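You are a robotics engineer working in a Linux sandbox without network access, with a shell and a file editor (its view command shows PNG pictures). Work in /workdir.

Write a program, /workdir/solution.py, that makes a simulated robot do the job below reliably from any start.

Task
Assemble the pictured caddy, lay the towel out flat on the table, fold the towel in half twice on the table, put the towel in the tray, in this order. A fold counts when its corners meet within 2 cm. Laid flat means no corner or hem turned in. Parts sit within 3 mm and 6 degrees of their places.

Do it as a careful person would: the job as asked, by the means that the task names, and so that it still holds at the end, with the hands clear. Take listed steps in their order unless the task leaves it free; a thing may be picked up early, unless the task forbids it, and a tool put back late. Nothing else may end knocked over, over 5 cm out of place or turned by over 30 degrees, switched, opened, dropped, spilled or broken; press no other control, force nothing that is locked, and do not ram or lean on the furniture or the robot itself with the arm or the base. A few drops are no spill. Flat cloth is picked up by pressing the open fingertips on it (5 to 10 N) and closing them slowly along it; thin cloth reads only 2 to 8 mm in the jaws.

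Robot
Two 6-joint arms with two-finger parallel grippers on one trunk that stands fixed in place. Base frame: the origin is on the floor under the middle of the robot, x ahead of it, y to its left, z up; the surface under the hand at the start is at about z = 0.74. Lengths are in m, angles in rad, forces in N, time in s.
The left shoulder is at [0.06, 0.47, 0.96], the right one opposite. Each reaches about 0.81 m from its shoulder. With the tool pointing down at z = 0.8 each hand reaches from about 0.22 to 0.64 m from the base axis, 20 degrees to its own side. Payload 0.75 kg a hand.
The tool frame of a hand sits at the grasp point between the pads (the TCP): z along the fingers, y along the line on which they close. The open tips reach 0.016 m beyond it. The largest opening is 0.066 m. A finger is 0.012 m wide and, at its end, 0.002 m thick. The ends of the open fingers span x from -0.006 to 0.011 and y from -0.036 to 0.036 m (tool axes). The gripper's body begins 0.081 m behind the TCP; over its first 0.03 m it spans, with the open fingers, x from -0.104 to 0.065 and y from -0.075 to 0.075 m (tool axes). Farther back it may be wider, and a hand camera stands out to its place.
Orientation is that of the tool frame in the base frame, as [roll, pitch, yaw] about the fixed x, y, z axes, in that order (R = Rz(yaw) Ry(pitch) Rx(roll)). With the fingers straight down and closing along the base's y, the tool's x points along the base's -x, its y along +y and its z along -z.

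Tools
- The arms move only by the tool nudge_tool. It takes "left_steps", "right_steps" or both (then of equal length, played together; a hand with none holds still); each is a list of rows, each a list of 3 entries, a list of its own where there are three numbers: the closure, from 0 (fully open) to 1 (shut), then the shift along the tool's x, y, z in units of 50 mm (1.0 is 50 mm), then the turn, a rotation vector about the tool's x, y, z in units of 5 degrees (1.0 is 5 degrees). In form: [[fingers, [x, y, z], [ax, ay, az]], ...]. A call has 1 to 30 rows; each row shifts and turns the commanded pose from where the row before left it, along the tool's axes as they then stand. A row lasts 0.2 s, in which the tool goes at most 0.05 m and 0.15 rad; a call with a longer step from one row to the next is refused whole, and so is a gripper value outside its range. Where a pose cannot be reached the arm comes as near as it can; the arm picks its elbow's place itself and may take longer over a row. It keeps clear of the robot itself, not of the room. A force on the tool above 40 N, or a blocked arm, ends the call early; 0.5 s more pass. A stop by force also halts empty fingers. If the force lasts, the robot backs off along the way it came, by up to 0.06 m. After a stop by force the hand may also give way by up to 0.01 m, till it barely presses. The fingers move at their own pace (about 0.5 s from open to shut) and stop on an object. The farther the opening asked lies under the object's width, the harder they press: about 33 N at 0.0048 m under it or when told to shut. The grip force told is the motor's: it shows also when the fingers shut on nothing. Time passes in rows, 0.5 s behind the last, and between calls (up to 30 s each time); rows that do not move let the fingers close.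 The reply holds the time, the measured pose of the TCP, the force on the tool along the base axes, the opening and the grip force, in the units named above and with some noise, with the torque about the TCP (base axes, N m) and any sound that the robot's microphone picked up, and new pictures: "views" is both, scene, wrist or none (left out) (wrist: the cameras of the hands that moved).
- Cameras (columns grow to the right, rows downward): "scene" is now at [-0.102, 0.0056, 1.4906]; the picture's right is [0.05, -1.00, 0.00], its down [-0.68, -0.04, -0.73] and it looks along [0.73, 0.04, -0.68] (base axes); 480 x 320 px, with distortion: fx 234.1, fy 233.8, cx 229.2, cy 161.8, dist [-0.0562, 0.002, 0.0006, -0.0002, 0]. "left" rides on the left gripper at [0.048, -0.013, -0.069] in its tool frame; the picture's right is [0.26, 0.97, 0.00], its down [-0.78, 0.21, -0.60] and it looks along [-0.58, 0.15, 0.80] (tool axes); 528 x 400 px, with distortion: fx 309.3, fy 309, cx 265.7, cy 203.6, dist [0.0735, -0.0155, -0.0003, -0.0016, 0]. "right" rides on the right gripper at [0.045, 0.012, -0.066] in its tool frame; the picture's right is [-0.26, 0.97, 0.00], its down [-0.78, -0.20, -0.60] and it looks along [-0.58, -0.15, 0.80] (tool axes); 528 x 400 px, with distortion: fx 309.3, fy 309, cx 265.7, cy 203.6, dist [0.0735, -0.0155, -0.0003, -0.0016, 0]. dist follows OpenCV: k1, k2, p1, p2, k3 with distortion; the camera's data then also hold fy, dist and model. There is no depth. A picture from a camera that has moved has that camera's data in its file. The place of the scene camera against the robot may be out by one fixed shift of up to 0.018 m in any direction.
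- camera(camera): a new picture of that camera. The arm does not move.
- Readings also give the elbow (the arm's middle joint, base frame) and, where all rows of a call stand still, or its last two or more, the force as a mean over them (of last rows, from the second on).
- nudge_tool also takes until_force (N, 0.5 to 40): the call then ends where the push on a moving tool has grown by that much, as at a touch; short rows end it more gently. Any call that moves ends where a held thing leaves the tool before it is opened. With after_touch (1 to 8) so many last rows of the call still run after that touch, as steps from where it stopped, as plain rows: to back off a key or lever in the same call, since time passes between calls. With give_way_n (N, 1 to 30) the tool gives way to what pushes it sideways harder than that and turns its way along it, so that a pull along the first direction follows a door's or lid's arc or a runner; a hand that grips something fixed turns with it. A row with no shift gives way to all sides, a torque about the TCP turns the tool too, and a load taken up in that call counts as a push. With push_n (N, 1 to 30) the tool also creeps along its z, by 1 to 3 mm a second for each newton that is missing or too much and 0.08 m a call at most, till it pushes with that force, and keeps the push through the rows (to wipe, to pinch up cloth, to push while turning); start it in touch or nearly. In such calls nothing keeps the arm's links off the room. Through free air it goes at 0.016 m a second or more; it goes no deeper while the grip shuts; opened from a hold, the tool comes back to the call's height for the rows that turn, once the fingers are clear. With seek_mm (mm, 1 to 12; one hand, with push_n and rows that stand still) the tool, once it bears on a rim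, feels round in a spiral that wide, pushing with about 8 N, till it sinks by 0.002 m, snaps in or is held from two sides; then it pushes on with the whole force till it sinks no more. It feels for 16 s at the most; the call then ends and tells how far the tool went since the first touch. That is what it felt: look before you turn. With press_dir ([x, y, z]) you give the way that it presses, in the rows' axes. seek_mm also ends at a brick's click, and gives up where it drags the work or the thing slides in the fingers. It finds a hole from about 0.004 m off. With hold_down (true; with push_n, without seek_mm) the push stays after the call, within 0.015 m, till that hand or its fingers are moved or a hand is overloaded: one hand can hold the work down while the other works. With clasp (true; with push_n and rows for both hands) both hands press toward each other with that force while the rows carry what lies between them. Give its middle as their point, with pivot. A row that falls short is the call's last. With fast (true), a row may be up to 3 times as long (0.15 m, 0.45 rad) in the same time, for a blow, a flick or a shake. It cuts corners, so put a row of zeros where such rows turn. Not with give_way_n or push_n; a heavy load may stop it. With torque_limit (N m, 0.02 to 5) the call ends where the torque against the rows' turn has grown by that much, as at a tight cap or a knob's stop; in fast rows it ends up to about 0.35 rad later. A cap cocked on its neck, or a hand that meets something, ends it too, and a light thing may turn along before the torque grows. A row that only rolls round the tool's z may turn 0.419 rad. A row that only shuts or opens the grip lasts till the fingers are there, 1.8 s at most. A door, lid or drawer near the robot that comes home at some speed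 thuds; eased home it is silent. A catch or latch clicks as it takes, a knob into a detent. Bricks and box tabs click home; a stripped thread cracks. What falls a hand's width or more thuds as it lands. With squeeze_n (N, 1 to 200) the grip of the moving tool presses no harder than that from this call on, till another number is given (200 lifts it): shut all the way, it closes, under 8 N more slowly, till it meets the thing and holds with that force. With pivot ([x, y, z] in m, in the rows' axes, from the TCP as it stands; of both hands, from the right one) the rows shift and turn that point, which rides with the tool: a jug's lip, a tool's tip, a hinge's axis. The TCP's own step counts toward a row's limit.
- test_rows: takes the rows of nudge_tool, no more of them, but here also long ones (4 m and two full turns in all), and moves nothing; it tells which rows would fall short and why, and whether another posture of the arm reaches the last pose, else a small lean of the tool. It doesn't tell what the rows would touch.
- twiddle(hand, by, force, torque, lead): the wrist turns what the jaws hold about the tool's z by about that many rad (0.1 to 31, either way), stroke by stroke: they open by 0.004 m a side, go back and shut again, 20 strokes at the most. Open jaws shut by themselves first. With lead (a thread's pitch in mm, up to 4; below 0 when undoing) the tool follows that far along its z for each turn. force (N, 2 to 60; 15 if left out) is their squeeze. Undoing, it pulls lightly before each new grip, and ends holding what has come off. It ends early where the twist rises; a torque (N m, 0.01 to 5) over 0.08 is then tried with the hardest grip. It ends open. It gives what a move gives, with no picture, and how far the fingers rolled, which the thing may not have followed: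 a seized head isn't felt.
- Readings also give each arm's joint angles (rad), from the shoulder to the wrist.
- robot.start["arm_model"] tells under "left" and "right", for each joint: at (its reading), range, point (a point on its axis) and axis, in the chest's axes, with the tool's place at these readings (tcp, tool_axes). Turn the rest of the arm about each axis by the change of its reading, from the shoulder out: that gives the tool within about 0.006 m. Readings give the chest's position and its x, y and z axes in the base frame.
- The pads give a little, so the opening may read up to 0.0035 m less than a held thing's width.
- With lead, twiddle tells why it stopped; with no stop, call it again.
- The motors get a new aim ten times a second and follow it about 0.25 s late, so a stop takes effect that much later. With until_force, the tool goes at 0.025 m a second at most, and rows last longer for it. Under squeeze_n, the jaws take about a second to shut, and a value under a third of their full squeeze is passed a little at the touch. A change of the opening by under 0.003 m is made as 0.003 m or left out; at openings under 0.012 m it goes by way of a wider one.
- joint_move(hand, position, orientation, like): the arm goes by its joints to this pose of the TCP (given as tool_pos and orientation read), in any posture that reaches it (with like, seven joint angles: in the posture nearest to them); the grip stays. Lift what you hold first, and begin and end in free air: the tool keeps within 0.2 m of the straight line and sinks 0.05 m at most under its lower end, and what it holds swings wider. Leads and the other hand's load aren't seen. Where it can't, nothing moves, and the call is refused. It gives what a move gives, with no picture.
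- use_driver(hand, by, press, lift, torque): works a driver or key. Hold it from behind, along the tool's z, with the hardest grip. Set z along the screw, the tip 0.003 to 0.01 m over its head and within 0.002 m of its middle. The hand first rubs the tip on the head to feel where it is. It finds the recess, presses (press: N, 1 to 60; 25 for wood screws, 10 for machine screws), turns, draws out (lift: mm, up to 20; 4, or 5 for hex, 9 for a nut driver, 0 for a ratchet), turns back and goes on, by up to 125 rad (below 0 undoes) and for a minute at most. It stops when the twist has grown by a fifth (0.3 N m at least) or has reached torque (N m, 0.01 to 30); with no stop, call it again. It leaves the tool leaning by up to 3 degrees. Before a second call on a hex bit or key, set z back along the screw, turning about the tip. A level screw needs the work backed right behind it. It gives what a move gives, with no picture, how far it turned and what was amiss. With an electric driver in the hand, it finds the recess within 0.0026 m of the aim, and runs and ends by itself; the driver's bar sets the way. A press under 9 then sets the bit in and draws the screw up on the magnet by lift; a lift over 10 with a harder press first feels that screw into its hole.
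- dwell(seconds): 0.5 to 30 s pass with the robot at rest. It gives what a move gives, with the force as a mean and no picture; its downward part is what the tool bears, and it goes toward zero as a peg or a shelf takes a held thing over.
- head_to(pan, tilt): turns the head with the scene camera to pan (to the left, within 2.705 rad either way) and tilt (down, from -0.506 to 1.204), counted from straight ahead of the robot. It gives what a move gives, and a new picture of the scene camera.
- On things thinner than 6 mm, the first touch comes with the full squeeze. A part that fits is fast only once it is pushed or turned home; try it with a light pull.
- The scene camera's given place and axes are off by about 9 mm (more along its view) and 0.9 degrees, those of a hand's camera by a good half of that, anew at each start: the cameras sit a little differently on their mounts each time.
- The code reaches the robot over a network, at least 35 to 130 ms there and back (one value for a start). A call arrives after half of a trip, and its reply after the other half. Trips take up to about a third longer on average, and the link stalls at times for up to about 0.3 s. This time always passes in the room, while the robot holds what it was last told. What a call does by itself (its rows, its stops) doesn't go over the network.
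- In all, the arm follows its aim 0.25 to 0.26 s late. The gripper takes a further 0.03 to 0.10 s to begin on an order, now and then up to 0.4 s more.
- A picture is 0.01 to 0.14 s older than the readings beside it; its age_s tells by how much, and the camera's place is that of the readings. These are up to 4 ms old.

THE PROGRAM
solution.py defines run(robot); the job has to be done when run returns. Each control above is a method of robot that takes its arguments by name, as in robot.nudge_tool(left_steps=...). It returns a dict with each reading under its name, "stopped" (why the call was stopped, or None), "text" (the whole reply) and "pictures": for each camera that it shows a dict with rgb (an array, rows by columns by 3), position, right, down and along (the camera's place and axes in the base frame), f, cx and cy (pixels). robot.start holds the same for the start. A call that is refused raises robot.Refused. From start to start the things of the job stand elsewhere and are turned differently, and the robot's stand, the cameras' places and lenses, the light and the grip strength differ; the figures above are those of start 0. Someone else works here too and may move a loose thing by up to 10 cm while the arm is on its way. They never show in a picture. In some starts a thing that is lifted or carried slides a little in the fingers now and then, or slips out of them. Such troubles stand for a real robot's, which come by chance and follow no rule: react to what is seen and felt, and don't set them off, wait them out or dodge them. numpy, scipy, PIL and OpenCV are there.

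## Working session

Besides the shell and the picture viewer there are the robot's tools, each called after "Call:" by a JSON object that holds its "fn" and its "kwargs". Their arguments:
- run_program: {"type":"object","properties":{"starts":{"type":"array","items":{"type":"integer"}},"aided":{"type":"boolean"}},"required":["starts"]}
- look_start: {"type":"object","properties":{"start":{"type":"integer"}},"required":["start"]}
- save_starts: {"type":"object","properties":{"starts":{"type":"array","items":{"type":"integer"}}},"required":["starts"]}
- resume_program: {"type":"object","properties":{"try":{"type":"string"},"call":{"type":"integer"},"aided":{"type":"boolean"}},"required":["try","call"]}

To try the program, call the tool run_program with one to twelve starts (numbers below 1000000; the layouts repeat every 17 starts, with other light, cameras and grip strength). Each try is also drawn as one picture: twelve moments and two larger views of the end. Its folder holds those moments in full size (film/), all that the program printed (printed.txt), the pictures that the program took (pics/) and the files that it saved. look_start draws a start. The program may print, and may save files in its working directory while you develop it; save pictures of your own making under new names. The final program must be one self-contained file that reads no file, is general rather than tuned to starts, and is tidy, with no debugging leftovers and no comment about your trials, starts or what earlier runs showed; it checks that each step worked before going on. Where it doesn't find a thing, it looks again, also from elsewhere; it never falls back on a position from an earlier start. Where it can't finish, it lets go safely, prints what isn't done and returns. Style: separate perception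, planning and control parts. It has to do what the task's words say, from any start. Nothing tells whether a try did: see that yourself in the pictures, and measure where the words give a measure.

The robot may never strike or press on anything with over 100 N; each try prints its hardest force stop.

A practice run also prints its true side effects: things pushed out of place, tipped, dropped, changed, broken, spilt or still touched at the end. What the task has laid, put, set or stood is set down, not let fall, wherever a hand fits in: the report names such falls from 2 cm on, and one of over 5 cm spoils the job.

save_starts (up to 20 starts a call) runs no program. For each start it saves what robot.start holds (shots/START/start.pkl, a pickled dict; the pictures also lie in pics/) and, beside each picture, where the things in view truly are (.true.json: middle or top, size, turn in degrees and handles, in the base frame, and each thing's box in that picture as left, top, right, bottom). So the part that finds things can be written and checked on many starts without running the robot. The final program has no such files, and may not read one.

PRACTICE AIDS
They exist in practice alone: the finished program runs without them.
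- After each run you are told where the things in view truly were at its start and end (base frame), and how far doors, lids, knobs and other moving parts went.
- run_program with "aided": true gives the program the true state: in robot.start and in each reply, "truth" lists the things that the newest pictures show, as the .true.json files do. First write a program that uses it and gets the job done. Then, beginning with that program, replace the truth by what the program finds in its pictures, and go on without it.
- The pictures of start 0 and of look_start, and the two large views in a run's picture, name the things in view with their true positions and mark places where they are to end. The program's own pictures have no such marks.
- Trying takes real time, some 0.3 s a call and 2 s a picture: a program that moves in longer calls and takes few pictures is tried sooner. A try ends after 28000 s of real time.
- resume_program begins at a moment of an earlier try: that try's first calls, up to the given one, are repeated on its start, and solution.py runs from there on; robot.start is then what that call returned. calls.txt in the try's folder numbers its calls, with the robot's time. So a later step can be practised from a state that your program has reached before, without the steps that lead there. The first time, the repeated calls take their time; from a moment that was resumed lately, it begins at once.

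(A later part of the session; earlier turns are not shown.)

```bash
cd /workdir && cat src/30_planning.py src/32_lane.py src/40_control.py src/42_cloth.py
```

```text
# ======================================================================================
# Planning: postures from which to look and to grasp
# ======================================================================================

def resting_posture(side):
    """Folded back over the arm's own stand, out of the scene camera's view of the work."""
    return np.array([0.45 if side == "left" else -0.6, -0.75, 1.85, 0.0, 1.75, 0.0])


def gaze(eye_in_tool, eye, target, roll):
    """A tool pose whose camera stands at `eye` and shows the target in the part of its picture
    that the fingers leave free. With roll 0 the fingers close across the base's x axis."""
    sight = unit(eye_in_tool[:3, :3] @ [0.0, -0.33, 1.0])
    start = pointing_down(roll)
    wanted = unit(np.asarray(target) - eye)
    axis = np.cross(start @ sight, wanted)
    rotation = turn(unit(axis) * np.arctan2(length(axis), start @ sight @ wanted)) @ start
    return pose(rotation, eye - rotation @ eye_in_tool[:3, 3])


def comfortable(joints):
    """Whether a posture exists and keeps the wrist away from its singular and end positions."""
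    return joints is not None and joints[4] > 0.3 and abs(joints[3]) < 1.5 and abs(joints[5]) < 2.7


def survey_postures(model, eye_in_tool, targets, low, high, count):
    """Postures, as different as can be, that look at the targets from within a box."""
    random = np.random.default_rng(0)
    found = []
    for attempt in range(1500):
        which = attempt % len(targets)
        eye = random.uniform(low, high)
        sight = targets[which] - eye
        tool = gaze(eye_in_tool, eye, targets[which], random.uniform(-2.4, 2.4))
        joints = model.solve(tool)
        steep = -sight[2] > 0.6 * length(sight)
        if comfortable(joints) and abs(joints[5]) < 1.7 and steep and tool[2, 2] < -0.5:
            found.append((which, joints))
    chosen = []
    for turn_number in range(count):
        options = [q for which, q in found if which == turn_number % len(targets)] or [q for _, q in found]
        if not options:
            raise Failure("no posture from which to look")
        weights = np.array([1.5, 1.5, 1.5, 1.0, 1.0, 0.6])
        chosen.append(max(options, key=lambda q: min((length((q - c) * weights) for c in chosen), default=0)))
    return chosen


def shortest_tour(start, postures):
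    """The postures in an order that always goes on to the nearest."""
    postures, tour = list(postures), [start]
    while postures:
        tour.append(postures.pop(int(np.argmin([length(q - tour[-1]) for q in postures]))))
    return tour[1:]


FINGER_ENDS = np.array([[-0.003, 0, FINGER_TIP], [0.009, 0, FINGER_TIP]])
HOUSING = np.array([[x, y, z] for x in (-0.104, 0.065) for y in (-0.075, 0.075) for z in (-0.081, -0.111)])


def fingertips(tool):
    """The place between the fingertips, at the height of their lowest end."""
    ends = apply(tool, FINGER_ENDS)
    return point(ends.mean(0), ends[:, 2].min())


def clears(model, tool):
    """Whether the gripper's body stays above what stands on the table."""
    corners = apply(tool, HOUSING)
    return (corners[:, 2] > model.floor(corners)).all()


def stretch(joints):
    return length(links(joints)[1][1])


def upright_yaw(tool):
    """The yaw that the tool has once its fingers are swung straight down."""
    axis = np.cross(tool[:3, 2], -UP)
    return bearing(-turn(unit(axis) * np.arctan2(length(axis), -tool[2, 2])) @ tool[:3, 0])


def pinch_pose(model, options, z=TABLE, tilt=0.0, sweep=0.0, like=None, least_lean=-0.75):
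    """The easiest pose with the fingertips on the level z, for one of the options (cost, place,
    heading from the outer to the inner finger). `tilt` lowers the outer finger, `sweep` is
    the way that the hand goes as it shuts; the yaw stays within a quarter turn of `like`."""
    found = []
    for cost, place, axis in options:
        for yaw, lean in itertools.product((axis + np.pi / 2, axis - np.pi / 2), np.arange(least_lean, 0.96, 0.05)):
            if like is not None and abs(wrap(yaw - like)) > np.pi / 2:
                continue
            tool = standing(point(place, z), turn(-tilt * heading(axis + np.pi / 2)) @ pointing_down(yaw, lean, yaw))
            joints = model.solve(tool)
            if comfortable(joints) and clears(model, tool) and all(
                    comfortable(model.solve(shifted(tool, shift))) for shift in (0.04 * UP, sweep * heading(axis))):
                found.append((cost + abs(lean) + 0.15 * abs(joints[5]) + 12 * max(0, stretch(joints) - 0.57), tool))
    if not found:
        raise Failure("a place on the towel is out of reach")
    return min(found, key=lambda entry: entry[0])[1]


def standing(place, rotation):
    """The tool pose that has the fingertips at a place."""
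    return pose(rotation, place - fingertips(pose(rotation)))


def backed_off(model, tool, distance):
    """A posture from which the hand's camera sees the place of the fingertips of a pose."""
    for back in (distance, 0.75 * distance, 0.5 * distance):
        joints = model.solve(tool @ pose(position=(back / 3, 0, -back)))
        if comfortable(joints):
            return joints
    return model.solve(shifted(tool, 0.04 * UP))


def swerves(axis, widest):
    """Headings round a wanted one, each with a cost that grows with its distance from it."""
    return [(2 * abs(swerve), axis + swerve) for swerve in widest * np.linspace(-1, 1, 9)]


def reaching(model, place, rotation, near=None, relaxed=0.585):
    """A posture with the fingertips at a place, for which the tool leans outward from the given
    rotation no more than it takes to keep the wrist within `relaxed` of the shoulder. Near the
    table the hand also turns its slim side down."""
    outward, posture = bearing(place - model.shoulder[:3, 3]), None
    spare = np.clip(wrap(outward - upright_yaw(pose(rotation))), -0.6, 0.6)
    for lean in np.arange(0, 1.9, 0.02):
        tools = (standing(place, turn(lean * heading(outward - np.pi / 2)) @ rot_z(share * spare) @ rotation)
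                 for share in np.linspace(0, 1, 7))
        tool = next((tool for tool in tools if clears(model, tool)), None)
        joints = None if tool is None else model.solve(tool, near)
        if joints is not None and joints[4] > 0.2:
            posture = joints
            if stretch(joints) < relaxed:
                break
    return posture
# ======================================================================================
# Planning: where on the table the towel is worked on
# ======================================================================================

class Lane:
    """The free table left of the tray. Its frame lies on the table's near edge and on the lane's
    right border; places in it are given as (ahead, across, height)."""

    def __init__(self, near_edge, left_edge, tray):
        corner = crossing((near_edge.place[:2], near_edge.pose()[:2, 1]), (left_edge.place[:2], left_edge.pose()[:2, 1]))
        table = pose(rot_z(near_edge.yaw - np.pi), point(corner, TABLE))
        free = -apply(inverse(table) @ tray.pose(), TRAY.solids[0])[:, 1].max()
        self.width = min(free - 0.03, max(0.49, corner[1] - 0.02))
        self.frame = table @ pose(position=(0, -self.width, 0))
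        self.yaw = bearing(self.frame[:3, 0])
        self.chart = Chart((corner[0] - 0.04, corner[1] - 0.95), (corner[0] + 0.7, corner[1] + 0.04), 0.002)

    def at(self, ahead, across, height=0.0):
        return apply(self.frame, [ahead, across, height])

    def local(self, place):
        return apply(inverse(self.frame), point(place, TABLE))[:2]
# ======================================================================================
# Control: moving the soft arms exactly, gripping, taking pictures
# ======================================================================================

ROW_TIME = 0.2
FRICTION = np.array([3.3, 17.0, 9.0, 3.5, 4.3, 4.5]) * 1e-3    # how far each joint trails its command
COMPLIANCE = np.array([2.1, 2.4, 1.1, 3.5, 3.5, 3.5]) * 1e-3   # rad that a joint gives per N m


def sag(joints, force):
    """How far the joints give under the arm's weight and a force on the tool."""
    axes, pivots = joint_axes(joints)
    (_, _, tool), (elbow, wrist, tcp) = links(joints)
    loads = [(elbow / 2, -11.0 * UP, 2), ((elbow + wrist) / 2, -12.4 * UP, 3),
             (wrist + 0.08 * tool[:, 2], -11.0 * UP, 6), (tcp, force, 6)]
    torques = np.zeros(6)
    for place, load, carried_by in loads:
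        torques[:carried_by] += (np.cross(place - pivots, load) * axes).sum(1)[:carried_by]
    return COMPLIANCE * torques


class Motion:
    """A planned run of one arm: for each row the joint angles, opening and force of pressing."""

    def __init__(self, arm):
        self.arm = arm
        self.steps = [(arm.joints, arm.opening, arm.press)]

    @property
    def tool(self):
        return self.arm.model.tool(self.steps[-1][0])

    def add(self, path, opening=None, press=None):
        _, old_opening, old_press = self.steps[-1]
        opening = old_opening if opening is None else opening
        press = old_press if press is None else press
        for share, joints in zip(np.linspace(0, 1, len(path) + 1)[1:], path):
            self.steps.append((joints, old_opening + share * (opening - old_opening),
                               old_press + share * (press - old_press)))
        return self

    def rows_to(self, target, speed):
        distance, angle = separation(self.tool, target)
        return max(1, int(np.ceil(max(distance / speed, angle / 0.6) / ROW_TIME)))

    def line(self, target, speed=0.15, rows=None, **changes):
        """Goes on to a pose along a straight line."""
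        start, path = self.tool, [self.steps[-1][0]]
        rows = rows or self.rows_to(target, speed)
        for share in np.linspace(0, 1, rows + 1)[1:]:
            joints = self.arm.model.solve(blend(start, target, share), path[-1])
            if joints is None:
                raise Failure(f"the {self.arm.side} arm cannot reach {target[:3, 3].round(2)}")
            path.append(joints)
        return self.add(path[1:], **changes)

    def shift(self, shift, speed=0.15, **options):
        return self.line(shifted(self.tool, shift), speed, **options)

    def swing(self, joints, speed=0.2, **changes):
        """Goes on to a posture by turning all joints evenly."""
        start = self.steps[-1][0]
        tools = [forward(q) for q in np.linspace(start, joints, 9)]
        distance, angle = np.sum([separation(a, b) for a, b in zip(tools, tools[1:])], 0)
        rows = int(np.ceil(max(distance / speed, angle / 0.6, np.abs(joints - start).max() / 0.9, 0.01) / ROW_TIME))
        return self.add(np.linspace(start, joints, rows + 1)[1:], **changes)

    def reach(self, place, rotation, near=None, **options):
        joints = reaching(self.arm.model, place, rotation, near, **options)
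        if joints is None:
            raise Failure(f"the {self.arm.side} arm cannot reach {place.round(2)}")
        return joints

    def turn_to(self, place, rotation):
        """The angle through which the tool turns on its way to a place."""
        return separation(self.tool, self.arm.model.tool(self.reach(place, rotation)))[1]

    def carry(self, place, rows, rotation):
        """Takes the fingertips straight to a place and the tool as near to a rotation as it gets there."""
        start, end, path = self.tool, self.arm.model.tool(self.reach(place, rotation)), [self.steps[-1][0]]
        for share in np.linspace(0, 1, rows + 1)[1:]:
            between = fingertips(start) + share * (place - fingertips(start))
            path.append(self.reach(between, blend(start, end, share)[:3, :3], path[-1], relaxed=FULL_STRETCH))
        return self.add(path[1:])

    def goto(self, tool, speed=0.25, **changes):
        """Swings to the posture for a pose."""
        joints = self.arm.model.solve(tool)
        if joints is None:
            raise Failure(f"the {self.arm.side} arm cannot reach {tool[:3, 3].round(2)}")
        return self.swing(joints, speed, **changes)

    def wait(self, rows, **changes):
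        return self.add([self.steps[-1][0]] * rows, **changes)

    def commands(self):
        """Poses to command, which lead the planned ones by the joints' friction and sag."""
        commands = []
        for (before, _, _), (joints, opening, press) in zip(self.steps, self.steps[1:]):
            loaded = sag(joints, press * UP)
            effort = joints - before + np.clip(sag(joints, 0 * UP) - loaded, -5e-4, 5e-4)
            lead = FRICTION * np.clip(effort / 5e-4, -1, 1)
            commands.append((self.arm.model.shoulder @ forward(joints + lead - loaded), opening))
        return commands


class Arm:
    """One arm with its gripper and camera."""

    def __init__(self, rig, side):
        self.rig, self.side = rig, side
        self.model = ArmModel(side)
        self.camera = Camera(rig.reading["pictures"][side], self.model, self.joints, self.width)
        self.opening, self.press = OPENING, 0.0
        self.command = None

    def read(self, name):
        return np.array(self.rig.reading[f"{self.side}_{name}"], float)

    @property
    def joints(self):
        stated = pose(Rotation.from_euler("xyz", self.read("orientation")).as_matrix(), self.read("tool_pos"))
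        angles = self.read("joint angles")[[0, 1, 3, 4, 5, 6]]
        if self.side == "left":
            angles *= [-1, 1, 1, -1, 1, -1]
        exact = backward(inverse(self.model.shoulder) @ stated, angles, 0.605)
        return angles if exact is None or np.abs(exact - angles).max() > 0.05 else exact

    @property
    def tool(self):
        return self.model.tool(self.joints)

    @property
    def width(self):
        return float(self.read("grip_width"))

    @property
    def tips(self):
        return fingertips(self.tool)

    @property
    def holds(self):
        return self.opening == 0 and self.width > 0.001

    def plan(self):
        return Motion(self)

    def take_over(self):
        """Makes the commanded pose known by commanding the pose at which the arm stands."""
        joints = self.joints
        self.command = self.model.shoulder @ forward(joints - sag(joints, 0 * UP))
        angles = Rotation.from_matrix(self.command[:3, :3]).as_euler("xyz")
        self.rig.call("joint_move", hand=self.side, position=self.command[:3, 3].tolist(),
                      orientation=angles.tolist(), like=self.read("joint angles").tolist())

    def row(self, command, opening):
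        step = inverse(self.command) @ command
        rotation = turn_vector(step[:3, :3])
        self.command = self.command @ pose(turn(rotation), step[:3, 3])
        return [float(np.clip(1 - opening / OPENING, 0, 1)), (step[:3, 3] / 0.05).tolist(),
                (rotation / np.radians(5)).tolist()]

    def settle(self, target, tolerance=0.0007):
        """Corrects what is left of the way to a pose."""
        for _ in range(3):
            distance, angle = separation(self.tool, target)
            if distance < tolerance and angle < 15 * tolerance:
                return
            self.rig.play(self.plan().line(target, 0.05))

    def view(self, picture):
        return View(self.camera, picture, self.joints, self.width)

    def look(self):
        return self.view(self.rig.call("camera", camera=self.side)["pictures"][self.side])


class Rig:
    """The robot: both arms and the scene camera."""

    def __init__(self, robot):
        self.robot = robot
        self.reading = dict(robot.start)
        self.camera = Camera(self.reading["pictures"]["scene"])
        self.left, self.right = Arm(self, "left"), Arm(self, "right")

    def call(self, tool, **arguments):
        try:
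            reply = getattr(self.robot, tool)(**arguments)
        except self.robot.Refused as refusal:
            raise Failure(f"{tool} was refused: {refusal}") from refusal
        self.reading.update(reply)
        return reply

    def look(self):
        return View(self.camera, self.call("camera", camera="scene")["pictures"]["scene"])

    def aim_head(self):
        self.camera = Camera(self.call("head_to", pan=0.0, tilt=0.85)["pictures"]["scene"])

    def grip(self, arms, opening, rows, **options):
        """Opens or shuts the fingers evenly over some rows, while the arms keep still."""
        steps = {}
        for arm in arms:
            openings = np.linspace(max(arm.opening, arm.width), opening, rows + 1)[1:].clip(0, OPENING)
            steps[f"{arm.side}_steps"] = [[1 - float(each) / OPENING, [0, 0, 0], [0, 0, 0]] for each in openings]
            arm.opening = opening
        if self.call("nudge_tool", **steps, **options)["stopped"]:
            self.call("nudge_tool", **{side: own[-1:] for side, own in steps.items()}, **options)
            for arm in arms:
                arm.command, arm.press = None, 0.0

    def play(self, *motions, look=False, **options):
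        """Runs the motions of one or both arms together; with `look`, returns their views."""
        count = max(len(motion.steps) for motion in motions)
        tracks = []
        for motion in motions:
            if motion.arm.command is None:
                motion.arm.take_over()
            commands = motion.wait(count + 1 - len(motion.steps)).commands()
            tracks.append(commands[:-1] + commands[-2:-1] * 2 + commands[-1:])
        rows = {motion.arm: [] for motion in motions}
        for aims in zip(*tracks):
            starts = [arm.command for arm in rows]
            gaps = np.array([separation(start, aim) for start, (aim, _) in zip(starts, aims)])
            parts = max(1, int(np.ceil((gaps / [0.049, 0.147]).max() / (3 if options.get("fast") else 1))))
            for part in range(1, parts + 1):
                for arm, start, (aim, opening) in zip(rows, starts, aims):
                    rows[arm].append(arm.row(blend(start, aim, part / parts), opening))
        for motion in motions:
            _, motion.arm.opening, motion.arm.press = motion.steps[-1]
        total = len(rows[motions[0].arm])
        for first in range(0, total, 30):
            steps = {f"{arm.side}_steps": own[first:first + 30] for arm, own in rows.items()}
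            if look and first + 30 >= total:
                options["views"] = "wrist"
            reply = self.call("nudge_tool", **steps, **options)
            if reply["stopped"]:
                for arm in rows:
                    arm.command, arm.press = None, 0.0
                raise Stopped(f"a move was stopped: {reply['stopped']}")
        return [arm.view(reply["pictures"][arm.side]) for arm in rows] if look else None
# ======================================================================================
# Control: handling cloth
# ======================================================================================

PINCH_FORCE = 7.0
FRICTION_READING = 4.5  # what the joints' friction adds to the reading of a downward push


def press_down(rig, poses, opening, force=PINCH_FORCE):
    """Sets the fingers of some arms down at their poses, till each bears on the table with a force."""
    motions = []
    for arm, tool in poses.items():
        motion = arm.plan().line(shifted(tool, 0.025 * UP), opening=opening).line(shifted(tool, 0.002 * UP), 0.04)
        motions.append(motion.wait(1, press=force + 3).wait(1))
    for _ in range(4):
        rig.play(*motions)
        missing = {motion.arm: force + FRICTION_READING - motion.arm.read("mean force")[2] for motion in motions}
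        motions = [arm.plan().wait(1, press=arm.press + 0.7 * lack).wait(1) for arm, lack in missing.items() if lack > 1.5]
        if not motions:
            return


def sweeping(arm, tool, opening, press):
    """A motion that shuts the fingers of a tilted hand so that the higher one stays where it presses
    on the cloth, while the lower one sweeps over the table and turns the edge up against it."""
    side, tilt = np.sign(tool[2, 1]), abs(tool[2, 1])
    arm.opening = width = arm.width
    start, motion = arm.tool, arm.plan().wait(1, press=press)
    pivot, axis = apply(start, [0, side * width / 2, FINGER_TIP]), unit(np.cross(side * tool[:3, 1], UP))
    for gap in np.linspace(width, 0, int(width / 0.005) + 2)[1:]:
        more = tilt * opening * (1 / max(gap, opening / 2) - 1 / max(width, opening / 2))
        rotation = turn(more * axis) @ start[:3, :3]
        motion.line(pose(rotation, pivot - rotation @ [0, side * gap / 2, FINGER_TIP]), rows=1, opening=gap)
    return motion


def pinch(rig, poses, opening):
    """Presses the open fingers of some arms down astride an edge of the cloth, shuts them slowly
    and eases off. Cloth that slides on the fingers meanwhile ends a call, which is then taken up again."""
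    press_down(rig, poses, opening)
    presses = {arm: arm.press for arm in poses}
    for _ in range(4):
        with contextlib.suppress(Stopped):
            if sweeps := [sweeping(arm, tool, opening, presses[arm]) for arm, tool in poses.items() if arm.width > 0.012]:
                rig.play(*sweeps)
            break
    rig.grip(list(poses), 0.0, 1)
    lifted = {arm: shifted(arm.tool, 0.012 * UP) for arm in poses}
    for _ in range(2):
        with contextlib.suppress(Stopped):
            return rig.play(*[arm.plan().wait(1, press=0).line(tool, 0.06) for arm, tool in lifted.items()])


def carry(rig, routes, speed=0.15, rotations=None, rows=None, **options):
    """Takes the fingertips of some arms through their routes' places, in step. `rotations` lists
    for an arm the tool's rotation at each place, and `rows` the length of each leg. Fails if cloth
    is lost on the way."""
    motions, holding = [arm.plan() for arm in routes], [arm for arm in routes if arm.holds]
    for leg, places in enumerate(zip(*routes.values())):
        wanted = [rotations[arm][leg] if rotations else pointing_down(upright_yaw(arm.tool)) for arm in routes]
        seconds = max(max(length(place - fingertips(motion.tool)) / speed, motion.turn_to(place, rotation) / 0.7)
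                      for motion, place, rotation in zip(motions, places, wanted))
        for motion, place, rotation in zip(motions, places, wanted):
            motion.carry(place, rows[leg] if rows else int(seconds / ROW_TIME) + 1, rotation)
    views = rig.play(*motions, **options)
    if not all(arm.holds for arm in holding):
        raise Failure("the towel slipped out of the fingers")
    return views


def release(rig, arms, opening=0.03):
    """Opens the fingers and draws them up."""
    rig.grip(arms, opening, 1)
    carry(rig, {arm: [arm.tips + 0.06 * UP] for arm in arms}, rotations={arm: [arm.tool[:3, :3]] for arm in arms})


def drag(rig, paths, rotations):
    """Slides cloth over what it lies on, with the shut fingers of some arms pressed on it.
    The paths list a place for each row."""
    starts = {arm: arm.model.tool(arm.plan().reach(path[0], rotations[arm])) for arm, path in paths.items()}
    rig.play(*[arm.plan().goto(shifted(tool, 0.05 * UP), opening=0.0) for arm, tool in starts.items()])
    press_down(rig, starts, 0.0, 4.0)
    motions = []
    for arm, path in paths.items():
        motion, sunk = arm.plan(), arm.tips[2] - path[0][2]
        for place in path[1:]:
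            joints = reaching(arm.model, place + sunk * UP, rotations[arm], motion.steps[-1][0])
            motion.add([motion.steps[-1][0] if joints is None else joints])
        motions.append(motion.wait(1, press=0))
    rig.play(*motions)
    release(rig, list(paths), 0.0)
    rig.grip(list(paths), OPENING, 1)
```

```bash
cd /workdir && cat src/54_towel.py
```

```text
# ======================================================================================
# The task: the towel
# ======================================================================================

ROUNDS = 12
OFF_CLOTH = 0.006   # how far beyond an edge the outer finger is set down
INSET = 0.017       # how far from its end a hem is pinched
IN_FINGERS = 0.02   # about so much of an edge stands up between the fingers
TILTS = {1: 0.03, 2: 0.1, 4: 0.16}      # by layers: the tilt that brings the outer finger to the table
OPENINGS = {1: 0.03, 2: 0.032, 4: 0.042}
HANG = TOWEL_WIDTH - IN_FINGERS

# The yaws of the left and the right hand on a hem, by the way that their cameras face. A hand is
# slimmer on its camera's side: it can lean farther that way, and come nearer to the other hand.
OUTWARD, RIGHTWARD, LEFTWARD = (-np.pi / 2, np.pi / 2), (np.pi / 2, np.pi / 2), (-np.pi / 2, -np.pi / 2)


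def apart(span, facing):
    """How far each hand leans away from the other if their fingers are this near to each other."""
    lean = float(np.clip(10 * (0.195 - span), 0, 0.55))
    return lean * (facing == LEFTWARD), lean * (facing == RIGHTWARD)


class TowelHands:
    """The ways in which the two hands look at the towel, take it, carry it and let it go."""

    def __init__(self, place):
        self.place, self.rig = place, place.rig
        self.arms = self.left, self.right = place.rig.left, place.rig.right
        self.lane = Lane(place.near_edge, place.left_edge, place.tray)
        self.facing = OUTWARD

    @property
    def span(self):
        return length(self.left.tips - self.right.tips)

    def outline(self):
        return Outline([self.rig.look()], self.lane.chart, self.place.bare)

    def survey(self):
        self.place.rest(*self.arms)
        return self.outline()

    def close_up(self, view, place):
        return Outline([view], Chart(place - 0.12, place + 0.12, 0.001), self.place.bare)

    def look_closely(self, poses):
        """Outlines that some hands see from just behind their poses."""
        motions = [arm.plan().swing(backed_off(arm.model, tool, 0.12), 0.25, opening=OPENING) for arm, tool in poses.items()]
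        return [self.close_up(view, fingertips(tool)) for view, tool in zip(self.rig.play(*motions, look=True), poses.values())]

    def edge_pinch(self, arm, outline, inner, axis, widest, layers=1, **limits):
        """The pose that has the outer finger on the table beside the cloth, for a line through `inner`."""
        options = []
        for cost, way in swerves(axis, widest):
            fingers = outline.border(inner, way) + np.outer([-OFF_CLOTH, OPENINGS[layers] - OFF_CLOTH], heading(way)[:2])
            if self.place.bare(fingers, 0.018).all():
                options.append((cost, fingers.mean(0), way))
        return pinch_pose(arm.model, options, TABLE + 0.0005 * layers, TILTS[layers], OPENINGS[layers] / 2 + 0.008, **limits)

    def tip_pinch(self, arm, tip, outline):
        return self.edge_pinch(arm, outline, tip.inside(0.024), tip.inward, 1.5)

    def can_take(self, arm, tip, outline):
        with contextlib.suppress(Failure):
            return self.tip_pinch(arm, tip, outline) is not None
        return False

    def take_tip(self, arm, tip, outline):
        """Pinches up a tip of the towel."""
        for _ in range(3):
            outline, = self.look_closely({arm: self.tip_pinch(arm, tip, outline)})
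            tip = outline.tip_toward(tip.inward + np.pi, tip.place, 0.05)
            pinch(self.rig, {arm: self.tip_pinch(arm, tip, outline)}, OPENINGS[1])
            if arm.holds:
                return
        raise Failure("a tip of the towel could not be pinched up")

    def take_side(self, outline, corners, layers=1, facing=OUTWARD):
        """Pinches up the near side of the towel at its left and right corner. Returns where these lay."""
        yaw = bearing(corners[0] - corners[1]) - np.pi / 2
        inward = {self.left: yaw - np.pi / 2, self.right: yaw + np.pi / 2}
        corners, outlines = dict(zip(self.arms, corners)), dict.fromkeys(self.arms, outline)
        self.facing, yaws = facing, dict(zip(self.arms, yaw + np.array(facing)))
        leans = dict(zip(self.arms, apart(length(corners[self.left] - corners[self.right]) - 2 * INSET, facing)))

        def grasp(arm):
            inset = INSET + 0.008 * (layers == 2 and arm is self.right)
            inner = corners[arm] + (INSET * heading(yaw) + inset * heading(inward[arm]))[:2]
            return self.edge_pinch(arm, outlines[arm], inner, yaw, 0.6, layers, like=yaws[arm], least_lean=leans[arm] or -0.75)

        for _ in range(3):
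            arms = [arm for arm in self.arms if not arm.holds]
            outlines.update(zip(arms, self.look_closely({arm: grasp(arm) for arm in arms})))
            for arm in arms:
                corners[arm] = outlines[arm].corner(corners[arm], yaw + np.pi, inward[arm] + np.pi)
            pinch(self.rig, {arm: grasp(arm) for arm in arms}, OPENINGS[layers])
            if self.left.holds and self.right.holds:
                return np.array(list(corners.values()))
        raise Failure("a side of the towel could not be pinched up")

    def along(self, stations, middle, span):
        """Places for both hands at stations (ahead, height) of the lane."""
        return [[self.lane.at(ahead, middle + side * span / 2, height) for side in (1, -1)] for ahead, height in stations]

    def carry_both(self, pairs, speed=0.15, landing=False, **options):
        """Carries a hem through pairs of places for the left and the right hand. For a landing,
        the fingertips end level."""
        routes, rotations = dict(zip(self.arms, zip(*pairs))), {}
        for arm, facing, lean in zip(self.arms, self.facing, apart(self.span, self.facing)):
            yaws = [bearing(a - b) - np.pi / 2 + facing for a, b in pairs]
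            rotations[arm] = [pointing_down(yaw, lean, yaw) for yaw in yaws]
            if landing:
                end = routes[arm][-1]
                ways = [(cost, end, way) for cost, way in swerves(yaws[-1] + np.pi / 2, 0.7)]
                rotations[arm][-1] = pinch_pose(arm.model, ways, end[2], like=yaws[-1], least_lean=lean or -0.75)[:3, :3]
        return carry(self.rig, routes, speed, rotations, **options)

    def farthest(self, across, height):
        """How far ahead in the lane the right hand gets."""
        rotation = pointing_down(self.lane.yaw + np.pi / 2)
        for ahead in np.arange(0.34, 0.1, -0.005):
            joints = reaching(self.right.model, self.lane.at(ahead, across, height), rotation)
            if joints is not None and stretch(joints) < 0.593:
                return ahead
        return 0.1

    def let_go(self):
        """Lowers whatever the hands hold onto the free table and takes them away."""
        holding = [arm for arm in self.arms if arm.holds and arm.tips[2] > TABLE + 0.05]
        with contextlib.suppress(Failure):
            if len(holding) == 2:
                self.carry_both(self.along([(0.08, 0.4), (0.2, 0.04)], 0.2, min(self.span, 0.4)))
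            elif holding:
                arm, (ahead, across) = holding[0], (0.3, 0.24) if self.left.holds else (0.15, 0.1)
                route = [point(arm.tips, TABLE + 0.45), self.lane.at(0.13, across, 0.5), self.lane.at(ahead, across, 0.04)]
                carry(self.rig, {arm: route})
        low = [arm for arm in self.arms if arm.opening < OPENING or arm.tips[2] < TABLE + 0.1]
        if low:
            release(self.rig, low, OPENING)
        self.place.rest(*self.arms)


class Spreading(TowelHands):
    """Takes the towel from a heap to lying flat, with a long hem near the robot."""

    def free_corner(self, outline):
        """The tip of the heap that looks most like a corner of the towel, and the outline that shows it."""
        middle = point(outline.contour.mean(0), TABLE)
        views = [self.rig.look()] + self.place.survey(self.left, [middle], middle + [-0.1, -0.05, 0.36],
                                                      middle + [0.03, 0.08, 0.42], 2)
        outline = Outline(views, self.lane.chart, self.place.bare)
        tips = sorted(outline.tips(0.04, 2.6), key=lambda tip: abs(tip.angle - np.pi / 2) + 150 * tip.roughness
                      - 6 * length(tip.place - middle[:2]))
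        for tip in tips:
            if self.can_take(self.left, tip, outline):
                return tip, outline
        raise Failure("the towel shows no tip to take it by")

    def trail(self):
        """Hangs the towel from the left hand and trails it over the table, till its tail lies where
        the right hand can take it. Returns the tail, and the outline that shows it."""
        arm, lane, way = self.left, self.lane, heading(0.25)
        start, run = lane.at(-0.01, 0.03), 0.37
        for _ in range(4):
            carry(self.rig, {arm: [arm.tips + 0.12 * UP]}, 0.2, {arm: [arm.tool[:3, :3]]})
            hanging = arm.plan().reach(start + 0.57 * UP, pointing_down(bearing(way) - np.pi / 2))
            self.rig.play(arm.plan().swing(hanging, 0.25).wait(2))
            carry(self.rig, {arm: [start + ahead * way + height * UP for ahead, height in ((0.05, 0.55), (0.21, 0.43), (run, 0.36))]})
            outline = self.outline()
            tail = outline.tip_toward(bearing(-way))
            if self.hangs_short(tail) or self.can_take(self.right, tail, outline):
                return tail, outline
            miss = [0.08, 0.05] - lane.local(tail.place)
            start, run = start + np.clip(miss[1], -0.04, 0.06) * heading(lane.yaw + np.pi / 2), run + np.clip(miss[0], -0.04, 0.06)
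        raise Failure("the towel's tail did not come within reach")

    def hangs_short(self, tail):
        """The tail of a hanging towel is a corner, and it lies far off only if the hand holds one too."""
        return length(tail.place - self.left.tips[:2]) < 0.22

    def take_diagonal(self, tip, outline):
        """Takes one corner with the left hand and the opposite one with the right."""
        for _ in range(3):
            self.take_tip(self.left, tip, outline)
            tip, outline = self.trail()
            if not self.hangs_short(tip):
                return self.take_tip(self.right, tip, outline)
            carry(self.rig, {self.left: [self.lane.at(0.4, 0.24, 0.03)]})
            release(self.rig, [self.left])
        raise Failure("no corner of the towel was caught")

    def lay_diagonal(self, middle):
        """Lays the towel down doubled along its diagonal, so that its other two corners lie out as
        peaks. Returns the peak of the upper layer, and the outline that shows it."""
        lane, span = self.lane, 0.49
        far = min(0.28, self.farthest(middle - span / 2, 0.09) - 0.03)
        self.carry_both(self.along([(0.12, 0.3), (0.0, 0.31), (0.1, 0.25), (far - 0.07, 0.17), (far, 0.09)], middle, span))
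        outline = self.outline()
        peaks = [tip for tip in outline.tips(0.045) if np.cos(tip.inward) > 0.5
                 and (np.abs(lane.local(tip.place) - [0.0, middle]) < [far - 0.1, 0.2]).all()]
        peaks = sorted(sorted(peaks, key=lambda tip: tip.place[0])[:2], key=lambda tip: -tip.place[1])
        if not peaks:
            raise Failure("the towel did not open along its diagonal")
        return peaks[0 if len(peaks) == 1 or uppermost_peak(outline, *peaks) else 1], outline

    def take_long_hem(self):
        """From the diagonal to a long hem: the hand that is nearer to the upper peak lets go and
        takes that. Returns how far the hands may then part."""
        self.facing = OUTWARD
        self.carry_both([[self.lane.at(0.2, 0.33, 0.4), self.lane.at(0.06, -0.02, 0.26)]], 0.2)
        middle = np.clip(0.25 - self.lane.frame[1, 3], 0.15, 0.2)
        for shift in (0.0, 0.04):
            peak, outline = self.lay_diagonal(middle - shift)
            arm, other = sorted(self.arms, key=lambda arm: length(arm.tips[:2] - peak.place))
            if self.can_take(arm, peak, outline):
                ahead, across = self.lane.local(arm.tips)
                carry(self.rig, {arm: [self.lane.at(ahead - 0.04, np.clip(across, 0.0, 0.41), 0.03)]})
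                release(self.rig, [arm])
                self.take_tip(arm, peak, outline)
                return min(0.42, length(arm.tips - other.tips) + 0.02)
        raise Failure("the towel's upper peak did not come within reach")

    def turn_hem_in(self, span):
        """Lays the towel, held by a long hem, so that its free hem lies near the robot."""
        middle = TOWEL_LENGTH / 2
        far = min(0.26, self.farthest(middle - span / 2, 0.05))
        above = self.along([(0.12, HANG + 0.06)], middle, span)[0]
        self.carry_both([[point(arm.tips + 0.3 * (place - arm.tips), TABLE + 0.17) for arm, place in zip(self.arms, above)],
                         above] + self.along([(0.04, HANG + 0.06)], middle, span), 0.2)
        self.carry_both(self.along([(0.05, HANG + 0.01), (0.13, 0.25), (far, 0.14), (far, 0.05)], middle, span))
        release(self.rig, self.arms)

    def fling_flat(self, span):
        """Swings the hanging towel out, lands its free hem far away and draws it flat toward the robot."""
        middle, height = TOWEL_LENGTH / 2, HANG + 0.035
        far = min(0.33, self.farthest(middle - span / 2, height))
        self.carry_both(self.along([(0.11, 0.16), (far - 0.19, height)], middle, span), 0.2)
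        self.carry_both(self.along([(far - 0.19, height), (far, height), (far, height - 0.01), (far - 0.04, 0.27), (0.19, 0.15)],
                                   middle, span), rows=(4, 2, 1, 1, 3), fast=True)
        self.carry_both(self.along([(0.08, 0.035), (0.055, 0.005)], middle, span), 0.12, landing=True)
        release(self.rig, self.arms)

    def lay_flat(self):
        """Works on the towel till it lies flat; returns its sheet."""
        relaid = 0
        for _ in range(ROUNDS):
            try:
                outline = self.survey()
                if lies_as(sheet := Sheet(outline), TOWEL_LENGTH, TOWEL_WIDTH):
                    return sheet
                corners = np.array([outline.tip_toward(self.lane.yaw + side * 2.4).place for side in (1, -1)])
                hem = length(corners[0] - corners[1])
                if outline.area < 0.45 * TOWEL_LENGTH * TOWEL_WIDTH or not 0.37 < hem < 0.5 or relaid == 4:
                    relaid = 0
                    self.take_diagonal(*self.free_corner(outline))
                    self.turn_hem_in(self.take_long_hem())
                    continue
                relaid += 1
                self.take_side(outline, corners)
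                if hem > TOWEL_LENGTH - 0.03:
                    self.fling_flat(self.span - 0.003)
                else:
                    self.turn_hem_in(self.span)
            except Failure as failure:
                report(failure)
                self.let_go()
        raise Failure("the towel could not be laid flat")


def report(failure):
    print("trying again:", failure)


def lies_as(sheet, across, ahead):
    """Whether the sheet is a neat rectangle of this size."""
    return (np.abs(sheet.sides - [across, ahead] * 2).max() < 0.022 and sheet.flaw < 0.018
            and all(abs(tip.angle - np.pi / 2) < 0.45 and tip.bluntness < 0.008 for tip in sheet.tips))


class Folding(TowelHands):
    """Folds the flat towel twice and puts it in the tray."""

    def draw_in(self, half, middle, span):
        """Lifts the held side till the far one has come within the right hand's reach. Returns how
        far ahead the far side then lies."""
        limit = self.farthest(middle - span / 2, 0.007) + IN_FINGERS
        far = min(0.035 + half, limit - 0.015)
        hands, lift = far - half - 0.02, 1.4 * half - 0.024
        self.carry_both(self.along([(hands, 0.4 * lift)], middle, span))
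        for _ in range(3):
            self.carry_both(self.along([(hands, lift), (hands, half - 0.04)], middle, span))
            edge = self.outline().edge(self.lane.at(far, middle), self.lane.yaw, span / 2, 0.07)
            found = self.lane.local(crossing(edge, (self.lane.at(0, middle - span / 2)[:2], heading(self.lane.yaw)[:2])))[0]
            if found < limit:
                return found
            lift += found - far
        raise Failure("the towel's far side did not come within reach")

    def fold(self, sheet, layers):
        """Lays the near side on the far one."""
        half = (TOWEL_WIDTH if layers == 1 else TOWEL_LENGTH) / 2
        corners = self.take_side(sheet.outline, sheet.corners[:2], layers, OUTWARD if layers == 1 else RIGHTWARD)
        tips = np.array([arm.tips[:2] for arm in self.arms])
        insets = (tips - corners) @ heading(sheet.yaw + np.pi / 2)[:2]
        middle, span = self.lane.local(tips.mean(0))[1], self.span - 0.002
        far = self.draw_in(half, middle, span)
        views = [self.rig.look()]
        self.carry_both(self.along([(far - 0.12, 0.075)], middle, span), 0.12)
        guesses = np.array(self.along([(far, 0)], middle, sheet.sides[2])[0])[:, :2]
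        goals = Outline(views + [self.rig.look()], self.lane.chart, self.place.bare).far_corners(guesses, self.lane.yaw)
        across = unit(goals[0] - goals[1])
        ahead = np.array([across[1], -across[0]])
        goals += np.outer(insets, across) - (IN_FINGERS + 0.004) * ahead
        self.carry_both([[point(goal - back * ahead, TABLE + height) for goal in goals]
                         for back, height in ((0.025, 0.035), (0.0, 0.004 + 0.003 * layers))], 0.1, landing=True)
        release(self.rig, self.arms)

    def turn_round(self, sheet, spots, angle, goal):
        """Turns the towel on the table by a quarter turn, with the hands pressed on two spots of it
        (counted from its middle). The right hand goes straight to its goal."""
        start = point(sheet.corners.mean(0), TABLE) + rot_z(sheet.yaw) @ point(spots[1], 0)
        lever = point(np.subtract(*spots), 0)
        shares, near = np.linspace(0, 1, 25), length(lever) < 0.2
        rights = [start + share * (goal - start) + 0.004 * UP for share in shares]
        yaws = sheet.yaw + shares * (self.lane.yaw + angle - sheet.yaw)
        drag(self.rig, {self.left: [right + rot_z(yaw) @ lever for right, yaw in zip(rights, yaws)], self.right: rights},
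             {self.left: pointing_down(1.3 if near else -0.6), self.right: pointing_down(1.3, 0.5 * near, 1.3)})

    def turn_strip(self, sheet):
        """Turns the once folded towel lengthwise. The left hand presses as near to its end as it
        can follow, and the towel ends as far left as the right hand can fold it."""
        border = next((across for across in np.arange(0.12, 0.01, -0.01) if self.farthest(across + INSET, 0.007) > 0.255), 0.01)
        goal, rotation = self.lane.at(0.07, border + 0.047), pointing_down(-0.6)
        for lever in np.arange(0.38, 0.25, -0.005):
            joints = reaching(self.left.model, goal + rot_z(self.lane.yaw) @ [lever, 0.035, 0], rotation)
            if joints is not None and stretch(joints) < 0.594:
                break
        self.turn_round(sheet, ([0.0, lever - 0.19], [0.035, -0.19]), -np.pi / 2, goal)

    def turn_packet(self, sheet):
        across = max(0.01, -self.lane.frame[1, 3])
        self.turn_round(sheet, ([0.09, 0.0], [-0.09, 0.0]), np.pi / 2, self.lane.at(0.135, across + 0.035))

    def put_in_tray(self, sheet):
        """Lifts the right side of the folded towel and draws it over the tray's left rim, as far
        as the left arm reaches."""
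        tray = self.place.tray.pose()
        self.take_side(sheet.outline, sheet.corners[1:3], 4, LEFTWARD)
        span = self.span - 0.002

        def beside(y, height):
            return np.array([apply(tray, [side * span / 2 - 0.015, y, height]) for side in (-1, 1)])

        rotation = pointing_down(self.place.tray.yaw)
        for end in np.arange(IN_FINGERS - TOWEL_WIDTH / 4, 0.1, 0.005):
            joints = reaching(self.left.model, beside(end, 0.02)[0], rotation)
            if joints is not None and stretch(joints) < 0.595:
                break
        start = np.array([point(arm.tips, TABLE + 0.075) for arm in self.arms])
        self.carry_both([start, beside(0.125, 0.1), beside((0.11 + end) / 2, 0.07), beside(end + 0.01, 0.04), beside(end, 0.02)], 0.1)
        release(self.rig, self.arms, 0.022)
```

```bash
cd /workdir && cat dev/t30.py dev/t26.py dev/wrap.py dev/build.py dev/exp/c1.py; ls dev dev/exp dev/cache
```

```text
from d import *
for s in sys.argv[1:]:
    rig,V,T=load(f'033_start{s}'); w=rig.w; w.leaflet=Body(LEAFLET,pickle.load(open(f'cache/h{s}.pkll','rb')))
    P=pickle.load(open(f'cache/parts{s}.pkl','rb')); board,caddy=Body(BOARD,P[0]),Body(CADDY,P[1]); B={p:Body(p.shape,x) for p,x in zip(PARTS,P[2:])}
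    m=rig.right.model; out=[]; t0=time.time()
    for p in PARTS:
        b=B.pop(p); room=Room(m,[w.tray,w.leaflet,board,caddy,*B.values()]); goal=caddy.pose()@p.seat; start=b.pose()
        for k in range(2):
            pl=direct=room.transfer(p,start,goal)
            if not pl: pl=room.stopover(p,start,goal,[b.middle[:2]*[0,1]+[x,y] for y in np.arange(0,-.3,-.04) for x in (.5,.44)])
            hold,width,a,e=pl; Ta,Te=a@inverse(hold),e@inverse(hold); qa,qe=m.solve(Ta),m.solve(Te); G=gripper_points(opening_for(width))
            out.append('%s%s a%.1f w%d [q6 %.1f s%.2f c%d r%.2f > q4 %.1f q5 %.1f q6 %.1f c%d]'%(p.name[-4:],'' if direct else '*%s'%e[:2,3].round(2),np.arctan2(hold[0,2],-hold[2,2]),width*1000,qa[5],stretch(qa),room.clearance(apply(Ta,G))*1000,Ta[2,1],*qe[3:],room.clearance(apply(Te,G))*1000))
            if direct: break
            start=e
        B[p]=Body(p.shape,goal)
    print(s,' '.join(out).replace('0.','.'),round(time.time()-t0,1))
from d import *
NAMES=dict(caddy='sink caddy',cup='brush cup',soap='olive soap',grid='soap grid',brush='pot brush')
def cmp(w,b,t):
    d=(b.middle-apply(w.toMine,t['centre']))*1000
    if b.shape is GRID: d[2]-=9.3
    y=np.degrees(wrap(b.yaw-np.radians(t['yaw']),2*np.pi if b.shape is CADDY else np.pi))
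    return '%s %.2f %.2f %s t%.0f/%d'%(t['name'].split()[-1][:4],b.support,b.clarity,d.round().astype(int).tolist(),np.degrees(np.arccos(min(1,b.pose()[2,2]))),t['tilt'])+(' y%.1f'%y if b.shape in (CADDY,GRID,SOAP) else '')
if __name__=='__main__':
  ims=[]
  for s in sys.argv[1:]:
    rig,V,T=load(f'033_start{s}'); w=rig.w; t0=time.time()
    sc=V['scene'][3]; views=[v for v in V['right'][2:] if v.call<sc.call]
    leaf=spot_leaflet(sc); fit([sc]+views,[leaf],[8,5,3,2]); t=T.get('caddy leaflet')
    out=['leaf %.2f '%leaf.support+(str(np.round((apply(leaf.pose(),[.0965,0,0])-apply(w.toMine,t['centre']))[:2]*1000))+' %.1f'%(np.degrees(leaf.yaw)-t['yaw']-90) if t else '')]
    f=PartFinder(views+[sc],[w.tray,leaf],w.bare,np.array([.52,w.tray.place[1]-.28]))
    for n in NAMES:
        b=getattr(f,n)(); out.append(cmp(w,b,T[NAMES[n]]))
    print(s,' | '.join(out).replace(', ',','),round(time.time()-t0,1))
    ims.append(show(sc,fit([sc],[b.fixed() for b in f.others],[2]),2,False)[100:500,400:900])
  tile(ims,4)
import pickle, time, traceback, os
np.set_printoptions(precision=4,suppress=True,linewidth=200)
def note(*a):
    with open('notes.txt','a') as f: print(*a,file=f)
class Log:
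    def __init__(s,robot):
        s.r=robot; s.Refused=robot.Refused; s.start=robot.start; s.n=0; s.truth={}; s.f=open('log.pkl','wb'); s.put('start',{},robot.start)
    def put(s,n,k,r):
        pickle.dump((n,k,r),s.f); s.f.flush()
        for t in r.get('truth',[]): s.truth[t['name']]=t
    def __getattr__(s,n):
        def f(**k):
            t=time.time(); r=getattr(s.r,n)(**k); r['wall']=time.time()-t; s.n+=1; s.put(n,k,r)
            if r.get('stopped'): note('  stop #',s.n,r['stopped'][:70])
            return r
        return f
def guarded(fn):
    def run(robot):
        cv2.setNumThreads(1); t=time.time()
        try: fn(Log(robot))
        except Exception as e: note(traceback.format_exc()); print('EXC',repr(e)[:100])
        note('wall',round(time.time()-t),'cpu',round(time.process_time()))
    return run
def unknowns_of(rig): return rig.left.model.unknowns+rig.right.model.unknowns+[rig.camera.mount]
def save_state(w,key):
    rig=w.rig; pickle.dump(([u.value for u in unknowns_of(rig)],[b.pose() for b in (w.tray,w.near_edge,w.left_edge)],w.toMine,rig.camera.seat,rig.camera.wood),open(key,'wb'))
def load_state(w,key):
    rig=w.rig; vals,poses,w.toMine,rig.camera.seat,rig.camera.wood=pickle.load(open(key,'rb'))
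    for u,v in zip(unknowns_of(rig),vals): u.value[:]=v
    w.tray,w.near_edge,w.left_edge=[Body(s,p) for s,p in zip((TRAY,TABLE_EDGE,TABLE_EDGE),poses)]
def setup(robot,fresh=False):
    global W
    num=os.getcwd().split('start')[-1]; key='/workdir/dev/cache/h%s.pkl'%num; k0='/workdir/dev/cache/start_%s.pkl'%num; now=robot.start
    if now['t']>0: robot.start=pickle.load(open(k0,'rb'))
    else: pickle.dump(now,open(k0,'wb'))
    rig=Rig(robot); W=w=Workplace(rig); rig.reading.update(now); w.number=int(num)
    for a in (rig.left,rig.right): a.opening=0. if a.read('gripper_force')>3 or a.width<.001 else min(a.width+.0003,OPENING)
    if os.path.exists(key) and not fresh:
        if now['t']==0: rig.aim_head(); w.rest(rig.left,rig.right)
        load_state(w,key); w.leaflet=Body(LEAFLET,pickle.load(open(key+'l','rb'))) if os.path.exists(key+'l') else spot_leaflet(rig.look())
    else:
        w.calibrate(); note('cal',[round(b.support,2) for b in (w.tray,w.near_edge,w.left_edge)])
        R=rot_z(w.near_edge.yaw-np.pi); w.toMine=np.eye(4); t=robot.truth.get('tray') or robot.truth.get('towel tray')
        if t: w.toMine=pose(R,w.tray.place-R@point(t.get('centre') or t['top'],TABLE))
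        save_state(w,key); pickle.dump(w.leaflet.pose(),open(key+'l','wb'))
    return rig,w
def corners(w,tag='',look=True):
    if 'towel' not in w.rig.robot.truth: return note(tag,'#',w.rig.robot.n)
    if look: w.rig.look()
    t=w.rig.robot.truth['towel']; c=apply(w.toMine,t['own_corners'])
    note(tag,'#',w.rig.robot.n,'t',round(w.rig.reading['t']),((c-[0,0,TABLE])*1000).round().astype(int).tolist(),'open',t.get('lies_open'),'top',t['top_z'])
    return c
def after(owner,name,fn):
    old=owner[name] if isinstance(owner,dict) else getattr(owner,name)
    def new(*a,**k):
        r=old(*a,**k); fn(r,*a,**k); return r
    if isinstance(owner,dict): owner[name]=new
    else: setattr(owner,name,new)
mm=lambda x:np.round(np.array(x)*1000).astype(int).tolist()
# build.py final  -> solution.py from src/ ; build.py NAME -> library + dev/exp/NAME.py (dev wrapper)
import sys,glob
src=[open(f).read().strip('\n') for f in sorted(glob.glob('/workdir/src/*.py'))]
lib='\n\n\n'.join(src)+'\n'
open('/workdir/dev/lib.py','w').write(lib)
if len(sys.argv)>1:
    if sys.argv[1]=='final': open('/workdir/solution.py','w').write(lib)
    else:
        open('/workdir/solution.py','w').write(lib+'\n\n'+open('/workdir/dev/wrap.py').read()+'\n'+open('/workdir/dev/tw.py').read()+'\n'+open('/workdir/dev/ex.py').read()+'\n'+open(f'/workdir/dev/exp/{sys.argv[1]}.py').read())
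@guarded
def run(robot):
    rig,w=setup(robot,True); R=rig.right
    y0=w.tray.place[1]-.29
    note('cal end',robot.n)
    w.survey(R,[np.array([.4,y0,TABLE]),np.array([.6,y0+.05,TABLE]),np.array([.58,y0-.1,TABLE])],(.3,y0-.15,1.0),(.55,y0+.15,1.1),6)
    rig.look()
    note('survey end',robot.n)
    for name,n in (('pot brush',4),('soap grid',2),('olive soap',2),('brush cup',2),('sink caddy',2)):
        t=robot.truth.get(name)
        if not t: note('no',name); continue
        c=apply(w.toMine,t['centre'])
        try:
            P=survey_postures(R.model,R.camera.pose(),[c],(c[0]-.12,c[1]-.1,.925),(min(c[0]+.08,.6),c[1]+.1,.94),n)
            for q in shortest_tour(R.joints,P):
                T=R.model.tool(q)
                if min(apply(T,HOUSING)[:,2].min(),T[2,3]-.02)<.845: T=shifted(T,(.845-min(apply(T,HOUSING)[:,2].min(),T[2,3]-.02))*UP)
                rig.play(R.plan().shift(.03*UP).goto(shifted(T,.03*UP)).line(T),look=True)
        except Failure as f: note(name,f)
        note(name,robot.n)
    rig.play(R.plan().shift(.05*UP)); w.rest(R); rig.look()
dev:
D7.pkl
P.pkl
__pycache__
a.txt
an1.py
an1c.py
an2.py
an3.py
an4.py
an5.py
an6.py
an7.py
build.py
cache
cal2_007_start0.pkl
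cal2_007_start10.pkl
cal2_007_start18.pkl
cal2_007_start8.pkl
cal_003_start0.pkl
cal_004_start5.pkl
col.py
d.py
e.py
ex.py
exp
fake.py
fing.pkl
fing.py
fing2.py
fit0.py
fit1.py
fit2.py
g.py
last.py
lib.py
mont.py
n.sh
sc.py
src_020
sub.py
t.py
t10.py
t11.py
t12.py
t13.py
t14.py
t15.py
t16.py
t17.py
t18.py
t19.py
t2.py
t20.py
t21.py
t22.py
t23.py
t24.py
t25.py
t26.py
t27.py
t28.py
t29.py
t3.py
t30.py
t4.py
t5.py
t6.py
t7.py
t8.py
t9.py
tw.py
wrap.py
x.py

dev/cache:
0.pkl
1.pkl
10.pkl
11.pkl
13.pkl
2.pkl
3.pkl
4.pkl
5.pkl
6.pkl
7.pkl
8.pkl
9.pkl
h0.pkl
h0.pkll
h1.pkl
h11.pkl
h11.pkll
h12.pkl
h12.pkll
h13.pkl
h13.pkll
h14.pkl
h14.pkll
h16.pkl
h16.pkll
h2.pkl
h2.pkll
h3.pkl
h3.pkll
h4.pkl
h4.pkll
h5.pkl
h6.pkl
h6.pkll
h7.pkl
h7.pkll
h8.pkl
h9.pkl
h9.pkll
parts0.pkl
parts11.pkl
parts12.pkl
parts13.pkl
parts14.pkl
parts16.pkl
parts2.pkl
parts3.pkl
parts4.pkl
parts6.pkl
parts7.pkl
parts9.pkl
start_0.pkl
start_1.pkl
start_11.pkl
start_12.pkl
start_13.pkl
start_14.pkl
start_16.pkl
start_2.pkl
start_3.pkl
start_4.pkl
start_5.pkl
start_6.pkl
start_7.pkl
start_8.pkl
start_9.pkl

dev/exp:
c1.py
cal0.py
cal1.py
e1.py
e2.py
p1.py
t1.py
t2.py
t3.py
t4.py
t5.py
t6.py
w1.py
w2.py
w3.py
w4.py
```

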